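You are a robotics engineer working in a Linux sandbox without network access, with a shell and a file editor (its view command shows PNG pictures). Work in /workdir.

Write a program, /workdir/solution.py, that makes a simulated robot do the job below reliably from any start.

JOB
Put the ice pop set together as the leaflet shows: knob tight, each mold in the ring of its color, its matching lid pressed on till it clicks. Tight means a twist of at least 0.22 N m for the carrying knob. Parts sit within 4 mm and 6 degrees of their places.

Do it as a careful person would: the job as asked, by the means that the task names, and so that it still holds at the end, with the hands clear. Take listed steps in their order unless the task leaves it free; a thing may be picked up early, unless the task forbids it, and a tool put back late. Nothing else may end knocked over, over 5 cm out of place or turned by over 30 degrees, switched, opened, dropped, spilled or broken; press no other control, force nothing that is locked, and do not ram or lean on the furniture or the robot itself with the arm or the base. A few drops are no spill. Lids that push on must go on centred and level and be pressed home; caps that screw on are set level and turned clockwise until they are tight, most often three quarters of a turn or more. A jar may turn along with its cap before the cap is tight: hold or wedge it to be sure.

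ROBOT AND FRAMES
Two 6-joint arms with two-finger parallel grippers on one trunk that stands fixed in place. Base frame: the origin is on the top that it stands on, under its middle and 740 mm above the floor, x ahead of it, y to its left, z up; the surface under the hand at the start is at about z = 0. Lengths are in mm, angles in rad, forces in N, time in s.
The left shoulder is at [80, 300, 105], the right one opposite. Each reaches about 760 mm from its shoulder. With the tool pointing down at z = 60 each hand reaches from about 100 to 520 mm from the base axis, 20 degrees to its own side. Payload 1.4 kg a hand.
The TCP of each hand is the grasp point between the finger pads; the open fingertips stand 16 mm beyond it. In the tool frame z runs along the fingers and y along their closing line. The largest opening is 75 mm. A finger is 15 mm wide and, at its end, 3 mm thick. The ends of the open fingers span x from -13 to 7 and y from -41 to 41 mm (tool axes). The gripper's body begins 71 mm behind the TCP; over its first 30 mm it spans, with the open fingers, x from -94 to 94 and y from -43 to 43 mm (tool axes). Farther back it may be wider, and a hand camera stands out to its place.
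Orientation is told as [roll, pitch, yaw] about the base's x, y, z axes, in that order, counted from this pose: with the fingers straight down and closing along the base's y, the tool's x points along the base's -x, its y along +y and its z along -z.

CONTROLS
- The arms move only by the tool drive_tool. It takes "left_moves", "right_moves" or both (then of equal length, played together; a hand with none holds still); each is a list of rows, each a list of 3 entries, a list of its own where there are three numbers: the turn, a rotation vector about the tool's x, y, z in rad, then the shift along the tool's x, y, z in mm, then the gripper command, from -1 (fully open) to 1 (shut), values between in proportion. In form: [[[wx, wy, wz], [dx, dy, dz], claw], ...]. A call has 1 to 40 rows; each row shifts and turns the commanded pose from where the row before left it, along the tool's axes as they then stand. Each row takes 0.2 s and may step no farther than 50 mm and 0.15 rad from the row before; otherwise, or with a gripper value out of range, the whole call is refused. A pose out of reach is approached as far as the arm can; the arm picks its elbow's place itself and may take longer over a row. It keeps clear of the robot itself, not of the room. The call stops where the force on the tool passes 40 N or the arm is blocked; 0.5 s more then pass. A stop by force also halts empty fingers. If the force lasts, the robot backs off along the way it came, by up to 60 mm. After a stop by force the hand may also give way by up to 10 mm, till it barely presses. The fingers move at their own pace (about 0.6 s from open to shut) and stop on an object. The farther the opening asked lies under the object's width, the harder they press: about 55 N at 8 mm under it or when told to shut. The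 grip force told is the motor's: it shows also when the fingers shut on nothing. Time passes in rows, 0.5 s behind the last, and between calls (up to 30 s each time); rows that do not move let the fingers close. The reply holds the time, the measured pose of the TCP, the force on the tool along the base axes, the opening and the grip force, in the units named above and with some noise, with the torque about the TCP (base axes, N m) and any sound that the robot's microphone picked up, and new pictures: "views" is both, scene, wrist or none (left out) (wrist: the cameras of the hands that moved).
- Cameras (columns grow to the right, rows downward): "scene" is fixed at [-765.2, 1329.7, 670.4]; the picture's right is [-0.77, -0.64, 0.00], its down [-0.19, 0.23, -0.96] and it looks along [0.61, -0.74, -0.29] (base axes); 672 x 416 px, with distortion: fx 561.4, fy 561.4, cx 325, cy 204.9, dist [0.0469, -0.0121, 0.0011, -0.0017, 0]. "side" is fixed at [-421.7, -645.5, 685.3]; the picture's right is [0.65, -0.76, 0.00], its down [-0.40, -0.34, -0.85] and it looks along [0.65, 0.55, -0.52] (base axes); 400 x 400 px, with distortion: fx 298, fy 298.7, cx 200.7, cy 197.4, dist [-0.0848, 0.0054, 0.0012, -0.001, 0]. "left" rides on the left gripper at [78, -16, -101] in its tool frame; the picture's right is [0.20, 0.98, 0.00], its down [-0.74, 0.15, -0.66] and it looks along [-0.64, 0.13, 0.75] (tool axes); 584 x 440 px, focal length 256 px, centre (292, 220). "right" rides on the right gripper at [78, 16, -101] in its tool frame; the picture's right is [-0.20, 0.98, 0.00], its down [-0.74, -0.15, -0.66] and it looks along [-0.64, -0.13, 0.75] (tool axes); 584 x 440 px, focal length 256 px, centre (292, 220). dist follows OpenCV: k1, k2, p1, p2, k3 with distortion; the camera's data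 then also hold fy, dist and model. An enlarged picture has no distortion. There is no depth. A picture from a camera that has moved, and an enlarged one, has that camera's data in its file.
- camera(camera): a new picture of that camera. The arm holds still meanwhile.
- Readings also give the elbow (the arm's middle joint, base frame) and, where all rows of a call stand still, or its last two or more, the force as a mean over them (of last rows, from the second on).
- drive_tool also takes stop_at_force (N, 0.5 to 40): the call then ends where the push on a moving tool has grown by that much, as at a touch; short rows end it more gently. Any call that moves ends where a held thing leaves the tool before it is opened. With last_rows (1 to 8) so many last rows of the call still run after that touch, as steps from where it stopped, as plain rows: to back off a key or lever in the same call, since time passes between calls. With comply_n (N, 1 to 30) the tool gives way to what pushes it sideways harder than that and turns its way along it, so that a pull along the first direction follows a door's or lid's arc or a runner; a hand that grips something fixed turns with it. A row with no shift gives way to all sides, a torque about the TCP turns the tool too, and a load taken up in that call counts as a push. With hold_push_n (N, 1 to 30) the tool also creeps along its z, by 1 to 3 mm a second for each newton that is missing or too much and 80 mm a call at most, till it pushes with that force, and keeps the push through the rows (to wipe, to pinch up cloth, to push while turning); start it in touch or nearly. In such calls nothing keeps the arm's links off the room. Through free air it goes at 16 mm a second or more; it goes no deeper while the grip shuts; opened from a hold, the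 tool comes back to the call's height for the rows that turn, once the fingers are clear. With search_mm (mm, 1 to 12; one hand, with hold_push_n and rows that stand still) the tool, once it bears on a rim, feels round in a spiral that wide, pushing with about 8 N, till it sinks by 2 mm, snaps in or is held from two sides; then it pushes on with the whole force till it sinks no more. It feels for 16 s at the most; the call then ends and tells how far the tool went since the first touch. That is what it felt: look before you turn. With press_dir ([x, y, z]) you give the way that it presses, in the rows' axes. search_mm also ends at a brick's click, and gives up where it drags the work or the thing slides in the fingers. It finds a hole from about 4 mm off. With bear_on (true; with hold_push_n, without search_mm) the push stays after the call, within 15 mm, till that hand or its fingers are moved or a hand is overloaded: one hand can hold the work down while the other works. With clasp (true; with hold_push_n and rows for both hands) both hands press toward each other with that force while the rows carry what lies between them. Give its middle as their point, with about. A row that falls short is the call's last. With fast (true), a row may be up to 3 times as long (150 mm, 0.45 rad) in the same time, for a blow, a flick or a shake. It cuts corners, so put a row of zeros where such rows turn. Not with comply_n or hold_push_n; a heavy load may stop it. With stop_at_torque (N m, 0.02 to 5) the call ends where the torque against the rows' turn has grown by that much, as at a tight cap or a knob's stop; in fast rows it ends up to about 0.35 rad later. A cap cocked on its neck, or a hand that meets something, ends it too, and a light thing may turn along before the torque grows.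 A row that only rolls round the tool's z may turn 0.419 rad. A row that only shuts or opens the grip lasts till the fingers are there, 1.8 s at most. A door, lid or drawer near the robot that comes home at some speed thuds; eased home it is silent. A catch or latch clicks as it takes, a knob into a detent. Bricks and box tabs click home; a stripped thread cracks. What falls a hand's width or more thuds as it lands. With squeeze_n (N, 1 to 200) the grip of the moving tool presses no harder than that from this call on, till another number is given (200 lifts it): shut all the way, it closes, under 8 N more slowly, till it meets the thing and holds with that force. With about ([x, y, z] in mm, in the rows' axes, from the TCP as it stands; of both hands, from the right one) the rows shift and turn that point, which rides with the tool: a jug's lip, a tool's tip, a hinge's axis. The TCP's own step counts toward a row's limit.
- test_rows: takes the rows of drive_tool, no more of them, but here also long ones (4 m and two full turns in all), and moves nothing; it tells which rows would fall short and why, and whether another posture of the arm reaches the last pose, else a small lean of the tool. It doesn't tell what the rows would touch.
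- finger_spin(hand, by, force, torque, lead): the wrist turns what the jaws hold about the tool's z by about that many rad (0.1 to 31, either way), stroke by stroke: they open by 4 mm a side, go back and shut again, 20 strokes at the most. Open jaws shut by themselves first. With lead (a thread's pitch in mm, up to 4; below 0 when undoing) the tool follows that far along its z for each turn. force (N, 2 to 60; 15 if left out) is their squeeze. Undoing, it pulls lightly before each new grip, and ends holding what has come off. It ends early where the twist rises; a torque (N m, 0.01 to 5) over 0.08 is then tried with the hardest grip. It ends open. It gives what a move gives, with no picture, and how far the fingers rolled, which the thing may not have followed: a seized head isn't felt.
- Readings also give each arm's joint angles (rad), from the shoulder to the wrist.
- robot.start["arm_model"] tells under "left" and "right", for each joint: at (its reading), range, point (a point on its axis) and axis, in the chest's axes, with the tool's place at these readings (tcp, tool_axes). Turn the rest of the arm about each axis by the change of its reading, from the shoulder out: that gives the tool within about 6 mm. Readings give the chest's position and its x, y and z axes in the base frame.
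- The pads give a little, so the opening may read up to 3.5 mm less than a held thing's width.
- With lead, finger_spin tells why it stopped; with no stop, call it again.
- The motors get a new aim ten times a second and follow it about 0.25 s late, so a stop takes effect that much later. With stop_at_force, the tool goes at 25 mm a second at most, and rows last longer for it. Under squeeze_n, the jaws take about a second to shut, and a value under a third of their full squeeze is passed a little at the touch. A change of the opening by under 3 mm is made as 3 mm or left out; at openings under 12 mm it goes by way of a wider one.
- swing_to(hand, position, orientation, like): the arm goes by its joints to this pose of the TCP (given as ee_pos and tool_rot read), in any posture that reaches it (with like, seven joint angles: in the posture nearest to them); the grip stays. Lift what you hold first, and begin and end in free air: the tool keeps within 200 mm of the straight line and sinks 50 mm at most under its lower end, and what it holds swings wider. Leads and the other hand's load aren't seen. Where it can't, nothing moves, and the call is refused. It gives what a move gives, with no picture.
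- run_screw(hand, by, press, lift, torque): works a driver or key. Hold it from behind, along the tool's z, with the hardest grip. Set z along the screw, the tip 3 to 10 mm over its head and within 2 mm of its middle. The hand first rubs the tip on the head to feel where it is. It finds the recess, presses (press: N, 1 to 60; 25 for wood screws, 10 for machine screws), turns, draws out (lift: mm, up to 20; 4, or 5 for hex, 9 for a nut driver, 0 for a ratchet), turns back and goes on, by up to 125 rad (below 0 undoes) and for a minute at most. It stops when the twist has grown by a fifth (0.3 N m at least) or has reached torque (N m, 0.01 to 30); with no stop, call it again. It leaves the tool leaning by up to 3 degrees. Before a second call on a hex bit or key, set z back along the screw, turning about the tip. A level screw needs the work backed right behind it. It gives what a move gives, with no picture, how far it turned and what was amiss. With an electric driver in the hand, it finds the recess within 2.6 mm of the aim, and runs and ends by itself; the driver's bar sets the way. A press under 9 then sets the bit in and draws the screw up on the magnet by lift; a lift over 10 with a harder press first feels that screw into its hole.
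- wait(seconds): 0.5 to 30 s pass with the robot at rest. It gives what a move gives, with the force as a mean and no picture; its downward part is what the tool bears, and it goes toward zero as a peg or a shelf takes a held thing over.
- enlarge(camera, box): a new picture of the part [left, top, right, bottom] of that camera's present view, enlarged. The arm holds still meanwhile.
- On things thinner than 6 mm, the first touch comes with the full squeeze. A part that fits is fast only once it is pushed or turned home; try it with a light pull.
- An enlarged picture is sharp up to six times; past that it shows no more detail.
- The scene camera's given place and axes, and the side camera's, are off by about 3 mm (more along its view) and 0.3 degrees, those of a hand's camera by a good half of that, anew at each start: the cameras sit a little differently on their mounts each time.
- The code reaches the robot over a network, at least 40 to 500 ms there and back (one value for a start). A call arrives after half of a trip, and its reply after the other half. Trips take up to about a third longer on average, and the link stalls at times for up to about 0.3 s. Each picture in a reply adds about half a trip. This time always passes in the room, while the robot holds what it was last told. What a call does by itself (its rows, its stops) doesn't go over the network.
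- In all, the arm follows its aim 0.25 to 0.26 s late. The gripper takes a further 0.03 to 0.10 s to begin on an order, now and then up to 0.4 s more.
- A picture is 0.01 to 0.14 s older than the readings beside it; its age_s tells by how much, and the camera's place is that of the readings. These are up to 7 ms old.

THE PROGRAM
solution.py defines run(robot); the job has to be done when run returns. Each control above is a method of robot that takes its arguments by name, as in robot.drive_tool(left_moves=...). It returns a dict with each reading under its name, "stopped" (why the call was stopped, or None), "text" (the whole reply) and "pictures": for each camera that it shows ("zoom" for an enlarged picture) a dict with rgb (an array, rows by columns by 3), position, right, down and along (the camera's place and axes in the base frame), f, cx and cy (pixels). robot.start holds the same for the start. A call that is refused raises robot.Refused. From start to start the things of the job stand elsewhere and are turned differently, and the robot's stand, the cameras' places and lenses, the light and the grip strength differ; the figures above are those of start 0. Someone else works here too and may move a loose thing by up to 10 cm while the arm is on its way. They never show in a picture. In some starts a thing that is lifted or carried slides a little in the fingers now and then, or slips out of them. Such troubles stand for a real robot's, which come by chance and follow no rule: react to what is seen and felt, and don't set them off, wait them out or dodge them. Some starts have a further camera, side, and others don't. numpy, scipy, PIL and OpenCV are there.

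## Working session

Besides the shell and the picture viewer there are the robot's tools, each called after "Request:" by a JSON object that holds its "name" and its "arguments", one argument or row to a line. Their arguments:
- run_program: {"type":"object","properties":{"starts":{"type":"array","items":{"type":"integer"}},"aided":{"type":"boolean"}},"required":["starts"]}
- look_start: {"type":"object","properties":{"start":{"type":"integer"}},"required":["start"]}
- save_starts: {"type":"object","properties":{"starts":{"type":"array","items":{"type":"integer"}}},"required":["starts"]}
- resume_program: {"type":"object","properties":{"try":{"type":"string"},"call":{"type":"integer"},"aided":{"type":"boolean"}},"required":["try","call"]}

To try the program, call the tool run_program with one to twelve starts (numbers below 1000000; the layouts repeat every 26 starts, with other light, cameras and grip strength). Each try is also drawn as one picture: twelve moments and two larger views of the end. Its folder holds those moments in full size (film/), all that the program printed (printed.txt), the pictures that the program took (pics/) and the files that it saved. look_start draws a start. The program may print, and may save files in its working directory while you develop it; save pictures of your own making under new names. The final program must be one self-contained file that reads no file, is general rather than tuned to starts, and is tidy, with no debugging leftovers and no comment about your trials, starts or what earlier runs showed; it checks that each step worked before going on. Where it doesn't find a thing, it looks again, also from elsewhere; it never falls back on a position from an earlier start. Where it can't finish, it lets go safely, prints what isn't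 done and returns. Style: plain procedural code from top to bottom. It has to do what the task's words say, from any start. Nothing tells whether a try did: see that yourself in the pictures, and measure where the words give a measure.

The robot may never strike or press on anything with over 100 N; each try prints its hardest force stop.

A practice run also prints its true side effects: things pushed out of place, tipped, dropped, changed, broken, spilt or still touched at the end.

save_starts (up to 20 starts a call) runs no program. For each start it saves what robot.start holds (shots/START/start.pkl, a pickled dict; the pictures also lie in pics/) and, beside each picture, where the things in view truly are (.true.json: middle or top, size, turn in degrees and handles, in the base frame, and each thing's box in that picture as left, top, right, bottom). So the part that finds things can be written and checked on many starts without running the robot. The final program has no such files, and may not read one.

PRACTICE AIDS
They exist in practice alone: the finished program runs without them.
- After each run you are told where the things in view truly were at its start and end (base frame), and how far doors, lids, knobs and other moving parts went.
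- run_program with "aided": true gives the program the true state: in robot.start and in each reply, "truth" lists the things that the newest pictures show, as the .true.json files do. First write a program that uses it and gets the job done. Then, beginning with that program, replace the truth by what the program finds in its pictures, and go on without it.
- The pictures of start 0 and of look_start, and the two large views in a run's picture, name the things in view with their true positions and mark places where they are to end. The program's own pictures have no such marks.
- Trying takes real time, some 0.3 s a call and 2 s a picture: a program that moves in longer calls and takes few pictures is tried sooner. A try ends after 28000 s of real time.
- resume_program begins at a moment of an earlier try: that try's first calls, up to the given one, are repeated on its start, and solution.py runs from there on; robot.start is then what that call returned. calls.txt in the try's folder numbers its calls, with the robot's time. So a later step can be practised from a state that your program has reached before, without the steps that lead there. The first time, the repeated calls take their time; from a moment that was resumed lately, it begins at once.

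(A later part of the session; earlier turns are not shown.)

Request:
{"name": "resume_program", "arguments": {
  "try": "019_start12",
  "call": 287
}}

```text
start 12: the program crashed; ended at 608 s after 51 calls; force stops 0; side effects: pop yellow is still touched; picture: runs/020_start12/film.png
truly, at the start (base frame, mm): ice pop stand middle [347.0, -70.0, 45.0], turned -90.0 degrees; mold carrier middle [256.0, -299.0, 9.0], turned -21.0 degrees; red ice pop mold middle [438.0, 368.0, 48.0], turned 104.0 degrees; orange ice pop mold middle [566.0, -474.0, 48.0], turned 147.0 degrees; yellow ice pop mold middle [483.0, 206.0, 48.0], turned -89.0 degrees; green ice pop mold middle [437.0, -494.0, 48.0], turned -147.0 degrees; blue ice pop mold middle [158.0, 28.0, 48.0], turned 32.0 degrees; purple ice pop mold middle [326.0, -473.0, 48.0], turned -98.0 degrees; carrying knob middle [159.0, -489.0, 16.0], turned -46.0 degrees; red ice pop lid middle [397.0, 234.0, 18.0], turned 79.0 degrees; orange ice pop lid middle [149.0, 139.0, 18.0], turned 131.0 degrees; yellow ice pop lid middle [160.0, -94.0, 18.0], turned 104.0 degrees; green ice pop lid middle [257.0, 378.0, 18.0], turned 76.0 degrees; blue ice pop lid middle [61.0, 121.0, 18.0], turned -103.0 degrees; purple ice pop lid middle [433.0, 76.0, 18.0], turned -42.0 degrees; lid holder middle [287.0, 175.0, 29.0], turned -90.0 degrees
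truly, at the end (base frame, mm): ice pop stand middle [346.0, -70.0, 45.0], turned -88.0 degrees; mold carrier middle [346.0, -70.0, 64.0], turned 32.0 degrees; red ice pop mold middle [343.0, -9.0, 58.0], turned 38.0 degrees; orange ice pop mold middle [399.0, -39.0, 58.0], turned 162.0 degrees; yellow ice pop mold middle [400.0, -103.0, 74.0], turned -117.0 degrees; green ice pop mold middle [437.0, -494.0, 48.0], turned -147.0 degrees; blue ice pop mold middle [158.0, 28.0, 48.0], turned 32.0 degrees; purple ice pop mold middle [326.0, -473.0, 48.0], turned -98.0 degrees; carrying knob middle [346.0, -70.0, 103.0], turned -133.0 degrees; red ice pop lid middle [397.0, 234.0, 18.0], turned 79.0 degrees; orange ice pop lid middle [149.0, 139.0, 18.0], turned 131.0 degrees; yellow ice pop lid middle [160.0, -94.0, 18.0], turned 104.0 degrees; green ice pop lid middle [257.0, 378.0, 18.0], turned 76.0 degrees; blue ice pop lid middle [61.0, 121.0, 18.0], turned -103.0 degrees; purple ice pop lid middle [433.0, 76.0, 18.0], turned -42.0 degrees; ice pop leaflet middle [636.0, -75.0, 133.0], turned -92.0 degrees
orange mold right lean 53 [   0.    0.    1.  382. -290.    0.] 1.92
   39.0 [-0.66  0.08 -0.08 -0.02 -0.01  0.01]
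orange mold right lean 23 False 0.42
   38.7 [ 0.42  0.04  5.58 -0.   -0.01  0.  ]
   [ 0.92 -0.76  0.  ]
   ['carrier', 'knob', 'red mold', 'purple lid'] [ 0.48 -0.76  0.  ]
== checkpoint orange_mold call 323 clock 579.3
yellow mold left lean 30 False 1.35
   36.7 [-0.24 -0.06 -1.3  -0.01 -0.02  0.01]
Traceback (most recent call last):
  File "solution.py", line 13, in run
    lower_onto_place(h,name);print('  ',np.array(off_place(name)))
    ~~~~~~~~~~~~~~~~^^^^^^^^
  File "/workdir/dev/lib.py", line 1501, in lower_onto_place
    look()
    ~~~~^^
  File "/workdir/dev/lib.py", line 1490, in look
    raise Trouble(f'the {name} or the stand is out of sight')
lib.Trouble: the yellow mold or the stand is out of sight
```

```bash
cd /workdir; python dev/rp.py 020_start12 -6 -5 -2 -1
```

```text
[291, 297, 299, 306, 311, 313, 316, 319, 323, 327, 333, 335, 338]
319 right orange mold ['orange mold: g0.97 s0.22 n28 o0 d[-0.7 -0.   0.1]', 'carrier: g0.87 s0.35 n106 o1 d[-0.6  0.5 -0.4]', 'knob: g1.14 s0.68 n101 o0 d[ 0.1 -0.1 -0.2]', 'red mold: g0.79 s0.55 n62 o2 d[ 0.1 -0.1 -0.5]', 'yellow mold: g0.94 s0.24 n17 o5 d[-2.  1. -0.]', 'purple lid: g0.62 s0.71 n58 o7 d[-1.3  1.3 -0. ]']
   stand [345.47 -68.73   0.13] 91.6 tilt 0.03 {'carrier': ([-0.1, -0.2, -0.0], 0.1), 'knob': ([0.3, -0.3, -0.7], 0.5), 'red mold': ([-1.5, -0.2, 0.7], 0.2), 'orange mold': ([0.9, -0.2, -0.7], 0.2)}
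323 right None ['carrier: g0.92 s0.29 n89 o0 d[-0.1 -0.3  0.1]', 'knob: g1.04 s0.75 n59 o0 d[ 0.1 -0.  -0.2]', 'red mold: g0.86 s0.34 n24 o1 d[ 0.2 -0.2  0.3]', 'orange mold: g0.72 s0.66 n49 o2 d[ 0.8 -2.8  0.7]', 'purple lid: g0.72 s1.00 n74 o4 d[-1.2  1.  -0.2]']
   stand [346.21 -69.44   0.13] 91.5 tilt 0.02 {'carrier': ([-0.1, -0.2, 0.0], 0.1), 'knob': ([0.3, -0.3, -0.7], 0.5), 'red mold': ([-1.5, -0.3, 0.8], 0.3), 'orange mold': ([1.7, -2.9, 0.1], 1.8)}
335 left yellow mold ['yellow mold: g0.95 s0.52 n69 o1 d[0.  0.2 0.4]', 'carrier: g0.93 s0.18 n57 o1 d[-1.1 -1.8  0.3]', 'knob: g0.97 s0.53 n46 o0 d[-0.2 -0.1  0. ]', 'orange mold: g0.73 s0.57 n48 o2 d[-0.5 -2.5  2.6]']
   stand [345.33 -70.98   0.1 ] 91.4 tilt 0.02 {'carrier': ([-0.1, -0.2, -0.0], 0.1), 'knob': ([0.3, -0.3, -0.7], 0.5), 'red mold': ([-1.5, -0.3, 0.8], 0.2), 'orange mold': ([-0.0, -2.2, 1.8], 1.4), 'yellow mold': ([-0.6, 2.9, 65.3], 0.4)}
338 left yellow mold ['yellow mold: g0.43 s0.25 n15 o0 d[-0.  -0.1  0.2]', 'yellow mold: g0.44 s0.26 n16 o0 d[-1.9  1.5  0.6]', 'yellow mold: g0.06 s0.26 n2 o0 d[-0.   0.2  0.2]', 'yellow mold: g0.44 s0.24 n15 o2 d[ 10.3 -10.3  -1.4]', 'yellow mold: g0.29 s0.25 n10 o1 d[-4.   5.3 -2.2]', 'yellow mold: g0.42 s0.25 n14 o1 d[-2.6 -1.5  0.7]', 'yellow mold: g0.24 s0.20 n5 o1 d[-2.9  3.6 -3.9]', 'carrier: g0.91 s0.27 n85 o1 d[0.5 0.5 0.4]', 'knob: g1.01 s0.74 n95 o1 d[0.1 0.1 0.3]', 'red mold: g1.00 s0.15 n21 o2 d[ 0.2 -0.5  0. ]', 'orange mold: g0.79 s0.56 n62 o2 d[ 0.3  0.1 -1.2]']
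   stand [345.77 -70.44   0.1 ] 91.7 tilt 0.03 {'carrier': ([-0.1, -0.2, -0.0], 0.1), 'knob': ([0.3, -0.3, -0.7], 0.6), 'red mold': ([-1.5, -0.3, 0.8], 0.2), 'orange mold': ([0.4, -2.1, 0.7], 1.1), 'yellow mold': ([-0.8, -3.5, 15.5], 0.3)}
```

View /workdir/v/m.png

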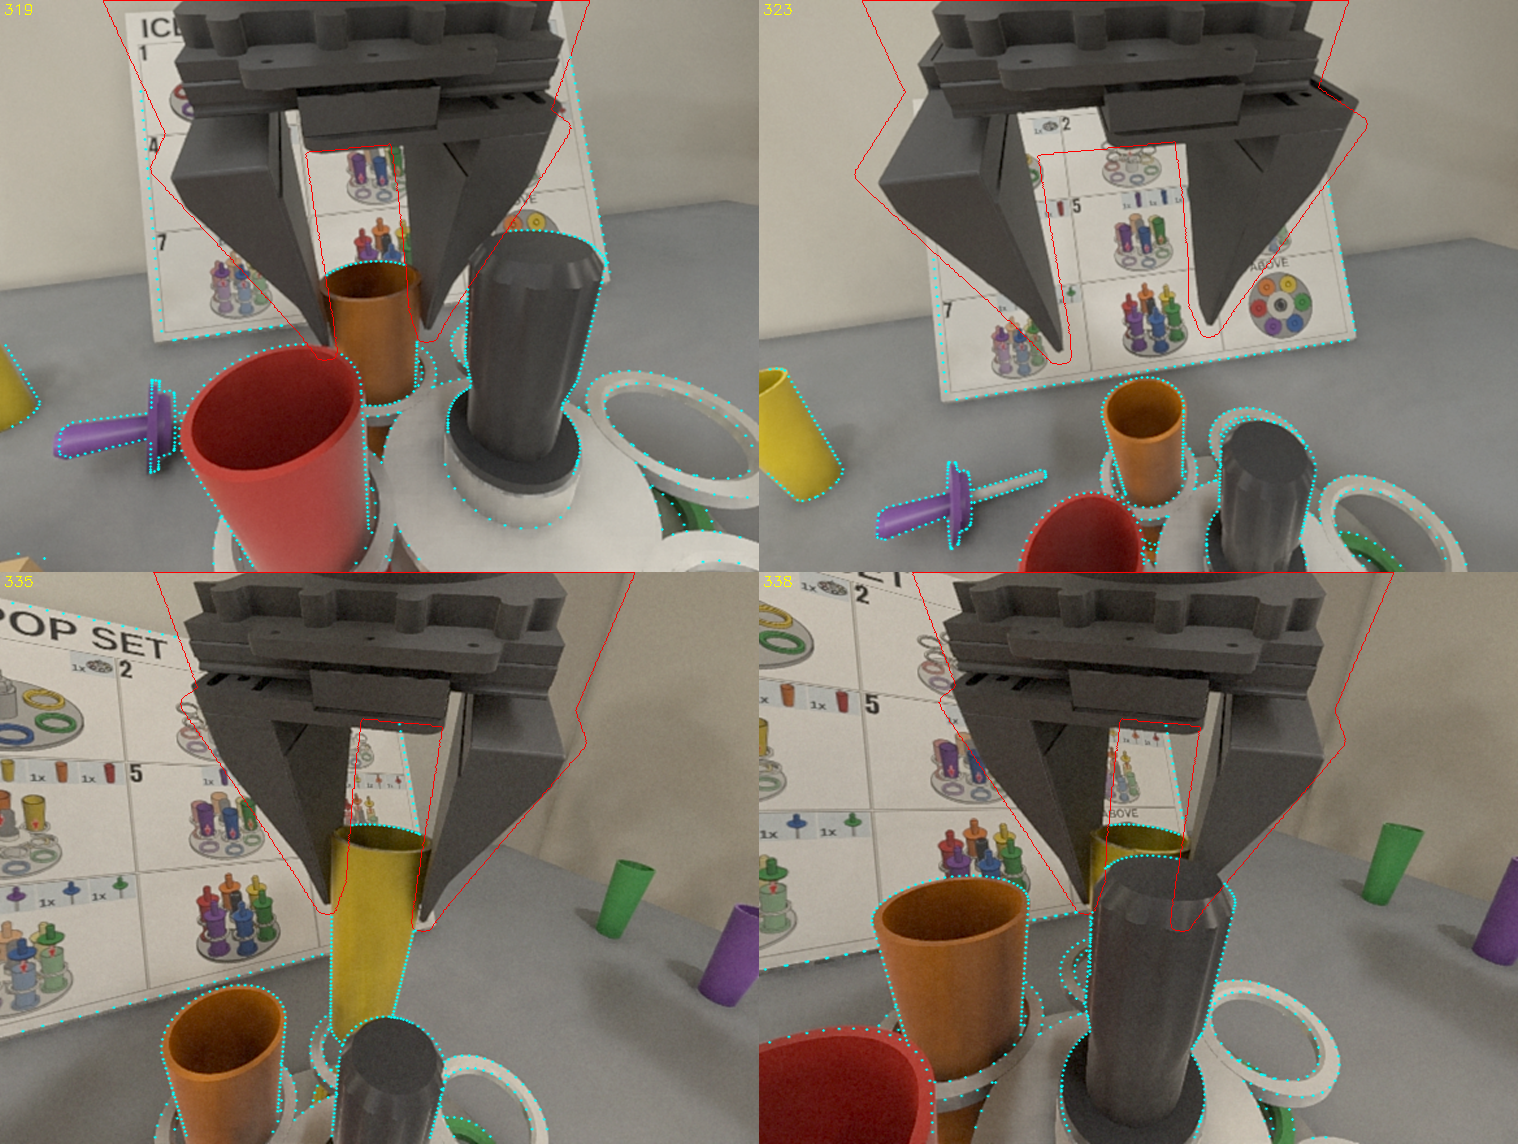

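```bash
cd /workdir && ls && wc -l src/*.py dev/*.py && cat src/p1_geometry.py src/p2_shapes.py
```

```text
dev
pics
plotlay.py
runs
shots
showtruth.py
solution.py
src
start0
v
   267 src/p1_geometry.py
   150 src/p2_shapes.py
   172 src/p3_motion.py
   314 src/p4_vision.py
   289 src/p5_planning.py
   255 src/p6_handling.py
   137 src/p7_job.py
     3 dev/build.py
    27 dev/dv.py
   119 dev/fit0.py
    23 dev/geo.py
    47 dev/harness.py
    52 dev/kin.py
  1584 dev/lib.py
    11 dev/mont.py
     9 dev/pics.py
    16 dev/rp.py
    34 dev/t1.py
    33 dev/t10.py
     7 dev/t11.py
    20 dev/t12.py
    18 dev/t13.py
    12 dev/t14.py
    10 dev/t15.py
    16 dev/t16.py
     8 dev/t17.py
    13 dev/t18.py
    11 dev/t19.py
    51 dev/t2.py
    37 dev/t3.py
    53 dev/t4.py
    16 dev/t5.py
    24 dev/t6.py
    30 dev/t7.py
    14 dev/t8.py
    16 dev/t9.py
    36 dev/util.py
  3934 total
"""Puts the ice pop set together: carrier, knob, molds and lids, in the leaflet's order.

Lengths are in mm, angles in rad. Poses are 4 x 4 matrices in the base frame; the z axis of
a part is its own axis, pointing up once the part is in its place.
"""
import cv2
import numpy as np
from scipy.spatial.transform import Rotation

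HANDS = ('left', 'right')
COLORS = ('red', 'orange', 'yellow', 'green', 'blue', 'purple')
UP = np.array([0.0, 0.0, 1.0])

world = {}  # the robot, its newest readings and the filter that calibrates the arms
arms = {}  # by hand: command, grip, load, friction
things = {}  # by name: kind, shape, pose and the way it rests


# ---------------------------------------------------------------- poses

def unit(v):
    v = np.asarray(v, float)
    return v / (np.linalg.norm(v, axis=-1, keepdims=True) + 1e-12)


def shift(x, y=None, z=None):
    """Pure shift by a vector or by three numbers; arrays give arrays of poses."""
    v = np.asarray(x, float) if y is None else np.stack(np.broadcast_arrays(x, y, z), -1)
    T = np.tile(np.eye(4), v.shape[:-1] + (1, 1))
    T[..., :3, 3] = v
    return T


def turn(axis, angle):
    """Pure turn about 'x', 'y' or 'z'; an array of angles gives an array of poses."""
    i, j = {'x': (1, 2), 'y': (2, 0), 'z': (0, 1)}[axis]
    T = np.tile(np.eye(4), np.shape(angle) + (1, 1))
    T[..., i, i] = T[..., j, j] = np.cos(angle)
    T[..., j, i] = np.sin(angle)
    T[..., i, j] = -np.sin(angle)
    return T


def inverse(T):
    return np.linalg.inv(T)


def pose_of(rotation, position):
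    T = shift(position)
    T[:3, :3] = rotation.as_matrix()
    return T


def apply(T, points):
    """Points (n x 3) carried by one pose or by each of several."""
    return np.asarray(points, float) @ np.swapaxes(T[..., :3, :3], -1, -2) + T[..., None, :3, 3]


def nudge(T, step):
    """The pose shifted by step[:3] and turned about its own origin by step[3:], in base axes."""
    out = T.copy()
    out[..., :3, :3] = cv2.Rodrigues(np.array(step[3:], float))[0] @ T[..., :3, :3]
    out[..., :3, 3] += step[:3]
    return out


def gap(T, to):
    """The nudge that takes one pose to another."""
    return np.r_[to[:3, 3] - T[:3, 3], Rotation.from_matrix(to[:3, :3] @ T[:3, :3].T).as_rotvec()]


def angle_between(u, v):
    return np.arccos(np.clip(unit(u) @ unit(v), -1, 1))


def aligned(T, axis):
    """The pose turned the shortest way about its origin till its z lies along the axis."""
    about = np.cross(T[:3, 2], axis) + 1e-9 * T[:3, 0]
    return nudge(T, np.r_[0, 0, 0, unit(about) * angle_between(T[:3, 2], axis)])


def azimuth(v):
    return np.arctan2(v[..., 1], v[..., 0])


def grid(*axes):
    """All combinations of the given values, as one flat array for each."""
    return [a.ravel() for a in np.meshgrid(*axes, indexing='ij')]


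# ---------------------------------------------------------------- the arms

DOWN = np.diag([-1.0, 1.0, -1.0, 1.0])  # the tool at zero roll, pitch and yaw
SHOULDER, UPPER_ARM, FOREARM, WRIST, TOOL = 20.0, 264.0, (245.0, 60.0), 74.0, (44.0, 0.0, 166.3)
LOWER = np.array([-2.58, -1.536, 0.45, -1.536, -1.536, -2.059])
UPPER = np.array([2.58, 2.059, 3.054, 1.536, 1.536, 2.059])
STIFFNESS = np.array([80.0, 80, 80, 10, 10, 10])  # N m per rad


def chain(q):
    """Frames of the six joints and of the tool, from the foot of the arm, for joint angles q."""
    q = np.asarray(q, float)
    frames = [turn('z', q[..., 0])]
    frames.append(frames[-1] @ shift(SHOULDER, 0, 0) @ turn('y', q[..., 1]))
    frames.append(frames[-1] @ shift(0, 0, UPPER_ARM) @ turn('y', q[..., 2] - np.pi / 2))
    frames.append(frames[-1] @ shift(FOREARM[0], 0, FOREARM[1]) @ turn('y', q[..., 3] - np.pi / 2))
    frames.append(frames[-1] @ shift(0, 0, -WRIST) @ turn('x', q[..., 4]))
    frames.append(frames[-1] @ turn('z', q[..., 5]))
    frames.append(frames[-1] @ DOWN @ shift(TOOL))
    return np.stack(frames, -3)


def joint_axes(frames):
    return np.stack([frames[..., j, :3, k] for j, k in enumerate((2, 1, 1, 1, 0, 2))], -2)


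def solve(T):
    """Joint angles for tool poses given from the foot of the arm; see slack for their reach."""
    wrist = (T @ shift(-np.array(TOOL)))[..., :3, 3]
    yaw = azimuth(wrist)
    M = turn('z', -yaw) @ T @ DOWN
    pitch = np.arctan2(M[..., 0, 2], M[..., 2, 2])
    r = np.hypot(wrist[..., 0], wrist[..., 1]) - SHOULDER + WRIST * np.sin(pitch)
    z = wrist[..., 2] + WRIST * np.cos(pitch)
    d = np.hypot(r, z)
    cosine = (UPPER_ARM ** 2 + d * d - np.dot(FOREARM, FOREARM)) / (2 * UPPER_ARM * d)
    lean = np.arctan2(r, z) - np.arccos(np.clip(cosine, -1, 1))
    fore = np.arctan2(UPPER_ARM * np.cos(lean) - z, r - UPPER_ARM * np.sin(lean))
    fore = fore + np.arctan2(FOREARM[1], FOREARM[0])
    return np.stack([yaw, lean, fore - lean + np.pi / 2, pitch - fore + np.pi / 2,
                     np.arcsin(np.clip(-M[..., 1, 2], -1, 1)),
                     np.arctan2(M[..., 1, 0], M[..., 1, 1])], -1)


def weight_torques(frames):
    """Torque (N m) of the arm's own weight about each joint."""
    at = frames[..., :3, 3]
    roll = at[..., 5, :] + 70 * frames[..., 6, :3, 2] + 10 * frames[..., 6, :3, 0]
    middles = [(at[..., j, :] + at[..., j + 1, :]) / 2 for j in (1, 2, 3)] + [at[..., 4, :], roll]
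    axes = joint_axes(frames)
    torque = np.zeros(axes.shape[:-1])
    for last, (kg, middle) in enumerate(zip((1.47, 0.98, 0.47, 0.4, 0.7), middles), 2):
        lever = middle[..., None, :] - at[..., :last, :]
        torque[..., :last] += 9.81e-3 * kg * np.cross(axes[..., :last, :], lever)[..., 2] * -1
    return torque


def twists(axes, points, pivot):
    """Shift of the pivot and turn (6 x n) for unit turns about the axes through the points."""
    return np.c_[np.cross(axes, pivot - points), axes].T


# ---------------------------------------------------------------- calibration

# The readings come from the motors, so a Kalman filter learns from the pictures how each arm
# truly lies: joint offsets, give under its weight, place of its foot, place of its camera,
# and a small remainder that holds only near the present posture. The things' poses are in it too.
OFFSET, GIVE, FOOT, MOUNT, REMAINDER = (slice(6 * i, 6 * i + 6) for i in range(5))
PER_ARM = 30
ERROR_MEAN = np.r_[np.zeros(6), np.radians([0, 0.05, 0.04, 0.22, 0.85, 2.3]),
                   0, 0, -3, 0, -0.012, 0, np.zeros(12)]
ERROR_SPREAD = np.r_[np.radians([1, 1, 1.2, 2.5, 2, 1.5, 0.001, 0.05, 0.07, 0.15, 0.3, 0.8]),
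                     8, 5, 4, 0.007, 0.007, 0.005, 2, 2, 2.5, 0.003, 0.003, 0.003,
                     0.6, 0.6, 0.6, 0.0025, 0.0025, 0.0025]
FIT_FLOOR = np.diag([0.3, 0.3, 0.3, 0.002, 0.002, 0.002]) ** 2


def errors(hand):
    return world['errors'][HANDS.index(hand)]


def foot(hand):
    return nudge(arms[hand]['foot'], errors(hand)[FOOT])


def joint_error(hand, q):
    return errors(hand)[OFFSET] + errors(hand)[GIVE] * weight_torques(chain(q))


def true_frames(hand, q):
    """Where the joints and the tool truly are when the motors read q."""
    frames = foot(hand) @ chain(q + joint_error(hand, q))
    frames[..., 6, :, :] = nudge(frames[..., 6, :, :], errors(hand)[REMAINDER])
    return frames


def true_tool(hand, q=None):
    return true_frames(hand, arms[hand]['q'] if q is None else q)[..., 6, :, :]


def joints_for(hand, T):
    """Motor readings that truly put the tool at these poses."""
    q = solve(inverse(foot(hand)) @ nudge(T, -errors(hand)[REMAINDER]))
    return q - joint_error(hand, q - errors(hand)[OFFSET])


def slack(q):
    """How far the joints stay from their ends; negative where out of reach."""
    return np.minimum(q - LOWER, UPPER - q).min(-1)


def camera_pose(hand, q):
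    return true_tool(hand, q) @ nudge(arms[hand]['mount'], errors(hand)[MOUNT])


def sensitivity(view, pivot, name=None):
    """How the filter's unknowns move a thing, about the pivot, relative to the view's camera."""
    hand = view['hand']
    frames = true_frames(hand, view['q'])
    tool = frames[6]
    joints = twists(joint_axes(frames), frames[:6, :3, 3], pivot)
    blocks = [joints, joints * weight_torques(frames)]
    for axes, point in ((np.eye(3), foot(hand)), (tool[:3, :3].T, view['pose']), (np.eye(3), tool)):
        blocks += [np.r_[axes.T, np.zeros((3, 3))], twists(axes, point[:3, 3], pivot)]
    H = np.zeros((6, len(world['spread'])))
    first = PER_ARM * HANDS.index(hand)
    H[:, first:first + PER_ARM] = -np.hstack(blocks)
    if name:
        H[:, things[name]['slot']] = np.eye(6)
    return H


def forget_remainder(hand, q):
    """The farther the arm has moved since its last picture, the less of the remainder holds."""
    keep = 0.97 * np.exp(-np.sum((q - arms[hand]['q_seen']) ** 2) / 0.3)
    arms[hand]['q_seen'] = q
    rows = PER_ARM * HANDS.index(hand) + np.arange(PER_ARM)[REMAINDER]
    P = world['spread']
    errors(hand)[REMAINDER] *= keep
    P[rows] *= keep
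    P[:, rows] *= keep
    P[rows, rows] += (1 - keep ** 2) * ERROR_SPREAD[REMAINDER] ** 2


def assume(name, pose, spread):
    """Start afresh on a thing's pose, with the given standard deviations."""
    slot, P = things[name]['slot'], world['spread']
    things[name]['pose'] = pose
    P[slot] = 0
    P[:, slot] = 0
    P[slot, slot] = np.diag(np.square(spread))


def loosen(names, sideways, twist):
    """Allow that things have slid together, and turned about the first, by about this much."""
    G = np.zeros((len(world['spread']), 3))
    for name in names:
        G[things[name]['slot']] = np.c_[np.eye(6)[:, :2] * sideways, twist * twists(
            UP[None], things[names[0]]['pose'][:3, 3], things[name]['pose'][:3, 3])]
    world['spread'] += G @ G.T


def learn(view, name, fit):
    """Take a fit into the filter."""
    P = world['spread']
    H = sensitivity(view, things[name]['pose'][:3, 3], name)
    gain = P @ H.T @ inverse(np.eye(6) + fit['weight'] @ (H @ P @ H.T + FIT_FLOOR))
    step = gain @ fit['pull']
    P -= gain @ fit['weight'] @ H @ P
    P[:] = (P + P.T) / 2
    world['errors'] += step[:2 * PER_ARM].reshape(2, PER_ARM)
    for thing in things.values():
        if thing['pose'] is not None:
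            thing['pose'] = nudge(thing['pose'], step[thing['slot']])
    view['pose'] = camera_pose(view['hand'], view['q'])


# ---------------------------------------------------------------- shapes

WOOD, WHITE, BLACK, PLAIN = 6, 7, 8, 9  # paints after the six colors; PLAIN has no outline
RING_CIRCLE = 62.0
PLATE_TOP, CARRIER_SEAT, STUD_TOP = 10.0, 55.0, 89.0
MOLD_HEIGHT, LID_SHOULDER = 95.0, 57.0

# The two things with corners, as their lowest and highest corner.
BOXES = {'holder': np.array([(-62, -105, 0), (62, 105, 58)], float),
         'leaflet': np.array([(0, -210, 0), (3, 210, 305)], float)}

# Room that a round thing takes, as drums (r, z0, z1) about its axis.
DRUMS = {'stand': [(90, 0, 15), (18, 0, 69), (4, 0, STUD_TOP)],
         'carrier': [(87, 0, 5), (19, 0, 18)],
         'knob': [(18, 0, 4), (13.7, 0, 60)],
         'mold': [(16.3, 0, 35), (18, 35, 65), (19.5, 65, MOLD_HEIGHT)],
         'lid': [(3.7, 0, 50), (16.6, 50, 57), (23.8, 57, 60.3), (8, 60, 96)]}

# Ways to rest: height of the origin, tilt of the axis and the turns worth trying (degrees).
ROUND = range(0, 360, 15)
RESTS = {'stand': [(0, 0, range(0, 360, 8))],
         'holder': [(0, 0, range(0, 180, 6))],
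         'leaflet': [(0, 30, range(-20, 21, 4))],
         'carrier': [(0, 0, range(0, 60, 6))],
         'knob': [(18, 94, ROUND), (0, 0, [0])],
         'mold': [(0, 0, [0]), (14.2, 86.8, ROUND)],
         'lid': [(2.6, 71.3, ROUND), (46.5, 116, ROUND), (8, 0, [0])]}

# Sections (z, x0, x1, thickness) of a finger, and the palm's corners, in tool axes.
FINGER = np.array([(16, -8, 7, 3), (0, -16, 7, 7), (-25, -34, 7, 14), (-45, -54, 7, 20),
                   (-66, -92, 7, 26)], float)
PALM = np.array([(-94, -41, -95), (3, 41, -66)], float)


def rest_pose(height, tilt, yaw):
    return turn('z', np.radians(yaw)) @ shift(0, 0, height) @ turn('y', np.radians(tilt))


def ring_place(i):
    """Place of the ring of the i-th color on the stand."""
    return turn('z', -i * np.pi / 3) @ shift(RING_CIRCLE, 0, 0)


def circle(r, z, count=8, at=(0, 0)):
    a = np.arange(count) * 2 * np.pi / count
    return np.c_[at[0] + r * np.cos(a), at[1] + r * np.sin(a), np.full(count, float(z))]


def corners(box):
    return np.column_stack(grid(*np.transpose(box)))


def finger_corners(side, opening):
    return np.array([(x, side * (opening / 2 + y), z) for z, x0, x1, thick in FINGER
                     for x in (x0, x1) for y in (0, thick)])


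def lathe(profile, paint, at=(0, 0)):
    """Faces (x, y, r0, z0, r1, z1, paint) of a profile of (r, z) points turned about an axis."""
    return [(at[0], at[1], *a, *b, paint) for a, b in zip(profile, profile[1:])]


def faces_of(kind, paint):
    faces = []
    if kind == 'stand':
        faces = lathe([(0, 0), (90, 0), (90, PLATE_TOP), (18, PLATE_TOP), (18, CARRIER_SEAT),
                       (13, CARRIER_SEAT), (12, 69), (4, 69), (4, STUD_TOP), (0, STUD_TOP)], PLAIN)
        ring = [(22.3, 0), (22.3, 6.9), (18.2, 6.9), (16.05, 4.75), (16.05, 0)]
        for i in range(6):
            faces += lathe([(r, z + PLATE_TOP) for r, z in ring], i, ring_place(i)[:2, 3])
    elif kind == 'carrier':
        faces = lathe([(19, 4.9), (19, 18), (12.5, 18), (12.5, 0), (39, 0), (39, 4.9)], PLAIN)
        faces += lathe([(39, 4.9), (19, 4.9)], WHITE)
        for i in range(6):
            at = ring_place(i)[:2, 3]
            faces += lathe([(19.6, 4), (19.6, 0), (25.6, 0), (25.6, 5)], PLAIN, at)
            faces += lathe([(25.6, 5), (20.6, 5), (19.6, 4)], WHITE, at)
    elif kind == 'knob':
        faces = lathe([(0, 0), (18, 0), (18, 3.8), (11.8, 3.8), (11.8, 20), (13.7, 28.7),
                       (13.7, 58), (11.7, 60), (0, 60)], BLACK)
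    elif kind == 'mold':
        faces = lathe([(0, 0), (13, 0), (14.25, 1.2), (19.5, MOLD_HEIGHT), (17.5, MOLD_HEIGHT),
                       (12.5, 3), (0, 3)], paint)
    elif kind == 'lid':
        faces = lathe([(0, 0), (2.2, 0), (3.7, 3), (3.7, 50)], WHITE)
        faces += lathe([(3.7, 50), (15.3, 50), (16.6, 52), (16.6, LID_SHOULDER), (22.8, LID_SHOULDER),
                        (23.8, 60.3), (6.4, 60.3), (8, 92.5), (5.9, 96), (0, 96)], paint)
    return np.array(faces, float).reshape(-1, 7)


def probes_of(kind, paint):
    """Groups (points, paint, weight) on and beside a thing, for the rough search."""
    rings = [ring_place(i)[:2, 3] for i in range(6)]
    if kind == 'stand':
        return [group for i, at in enumerate(rings) for group in
                ((circle(19, 13, 6, at), i, 0.25), (circle(0, 10, 1, at), i, -0.12))]
    if kind == 'carrier':
        gaps = apply(turn('z', np.pi / 6), circle(72, 5, 6))
        return [(np.vstack([circle(22.6, 5, 6, at) for at in rings] + [circle(30, 5, 6)]), paint, 1),
                (np.vstack([circle(RING_CIRCLE, 5, 6), circle(97, 5, 6), gaps]), paint, -1)]
    if kind == 'holder':
        inner, outer = (np.column_stack(grid([-x, x], [-y, -y / 2, 0, y / 2, y], [54]))
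                        for x, y in ((54, 97), (80, 125)))
        return [(np.vstack([inner, inner * (1, 1, 0.1)]), paint, 1), (outer, paint, -0.6)]
    if kind == 'leaflet':
        inner, outer = (np.vstack([np.column_stack(grid([0], np.linspace(-y, y, 10), [z])),
                                   np.column_stack(grid([0], [-y, y], [40, 80, 130, 200]))])
                        for y, z in ((197, 14), (228, -16)))
        return [(inner, paint, 1), (outer, paint, -1)]
    if kind == 'knob':
        return [(np.vstack([circle(14, 2, 6), circle(9, 28, 6), circle(10, 55, 6)]), paint, 1),
                (np.vstack([circle(27, -4), circle(24, 30), circle(22, 68)]), paint, -1)]
    if kind == 'mold':
        return [(np.vstack([circle(11, 4, 6), circle(13, 48, 6), circle(16, 91, 6)]), paint, 1),
                (np.vstack([circle(24, 0, 6), circle(30, 98, 6)]), paint, -0.4)]
    stick = np.array([(0, 0, z) for z in (6, 16, 26)], float)
    return [(circle(20, 59), paint, 0.5), (stick + (0, 0, 65), paint, 0.4), (circle(33, 59, 6), paint, -0.3),
            (stick, WHITE, 0.25), (circle(12, 14, 4), WHITE, -0.25)]


def list_things():
    kinds = [('stand', 'stand', PLAIN), ('holder', 'holder', WOOD), ('leaflet', 'leaflet', WHITE),
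             ('carrier', 'carrier', WHITE), ('knob', 'knob', BLACK)]
    kinds += [(f'{color} {kind}', kind, i) for kind in ('mold', 'lid') for i, color in enumerate(COLORS)]
    for number, (name, kind, paint) in enumerate(kinds):
        first = 2 * PER_ARM + 6 * number
        things[name] = dict(kind=kind, paint=paint, faces=faces_of(kind, paint), pose=None,
                            slot=slice(first, first + 6), placed=False, votes=0)
    world['spread'] = np.diag(np.r_[ERROR_SPREAD, ERROR_SPREAD, np.ones(6 * len(things))] ** 2)


def known(*but):
    return [name for name, thing in things.items() if thing['pose'] is not None and name not in but]


def on_stand():
    """The stand and the parts that are in their places on it."""
    return ['stand'] + [name for name, thing in things.items() if thing['placed']]


def hull_points(name, pose=None):
    """Points that span a thing, in the base frame."""
    thing = things[name]
    if thing['kind'] in BOXES:
        points = corners(BOXES[thing['kind']])
    else:
        points = np.vstack([circle(r, z) for r, *ends in DRUMS[thing['kind']] for z in ends])
    return apply(thing['pose'] if pose is None else pose, points)
```

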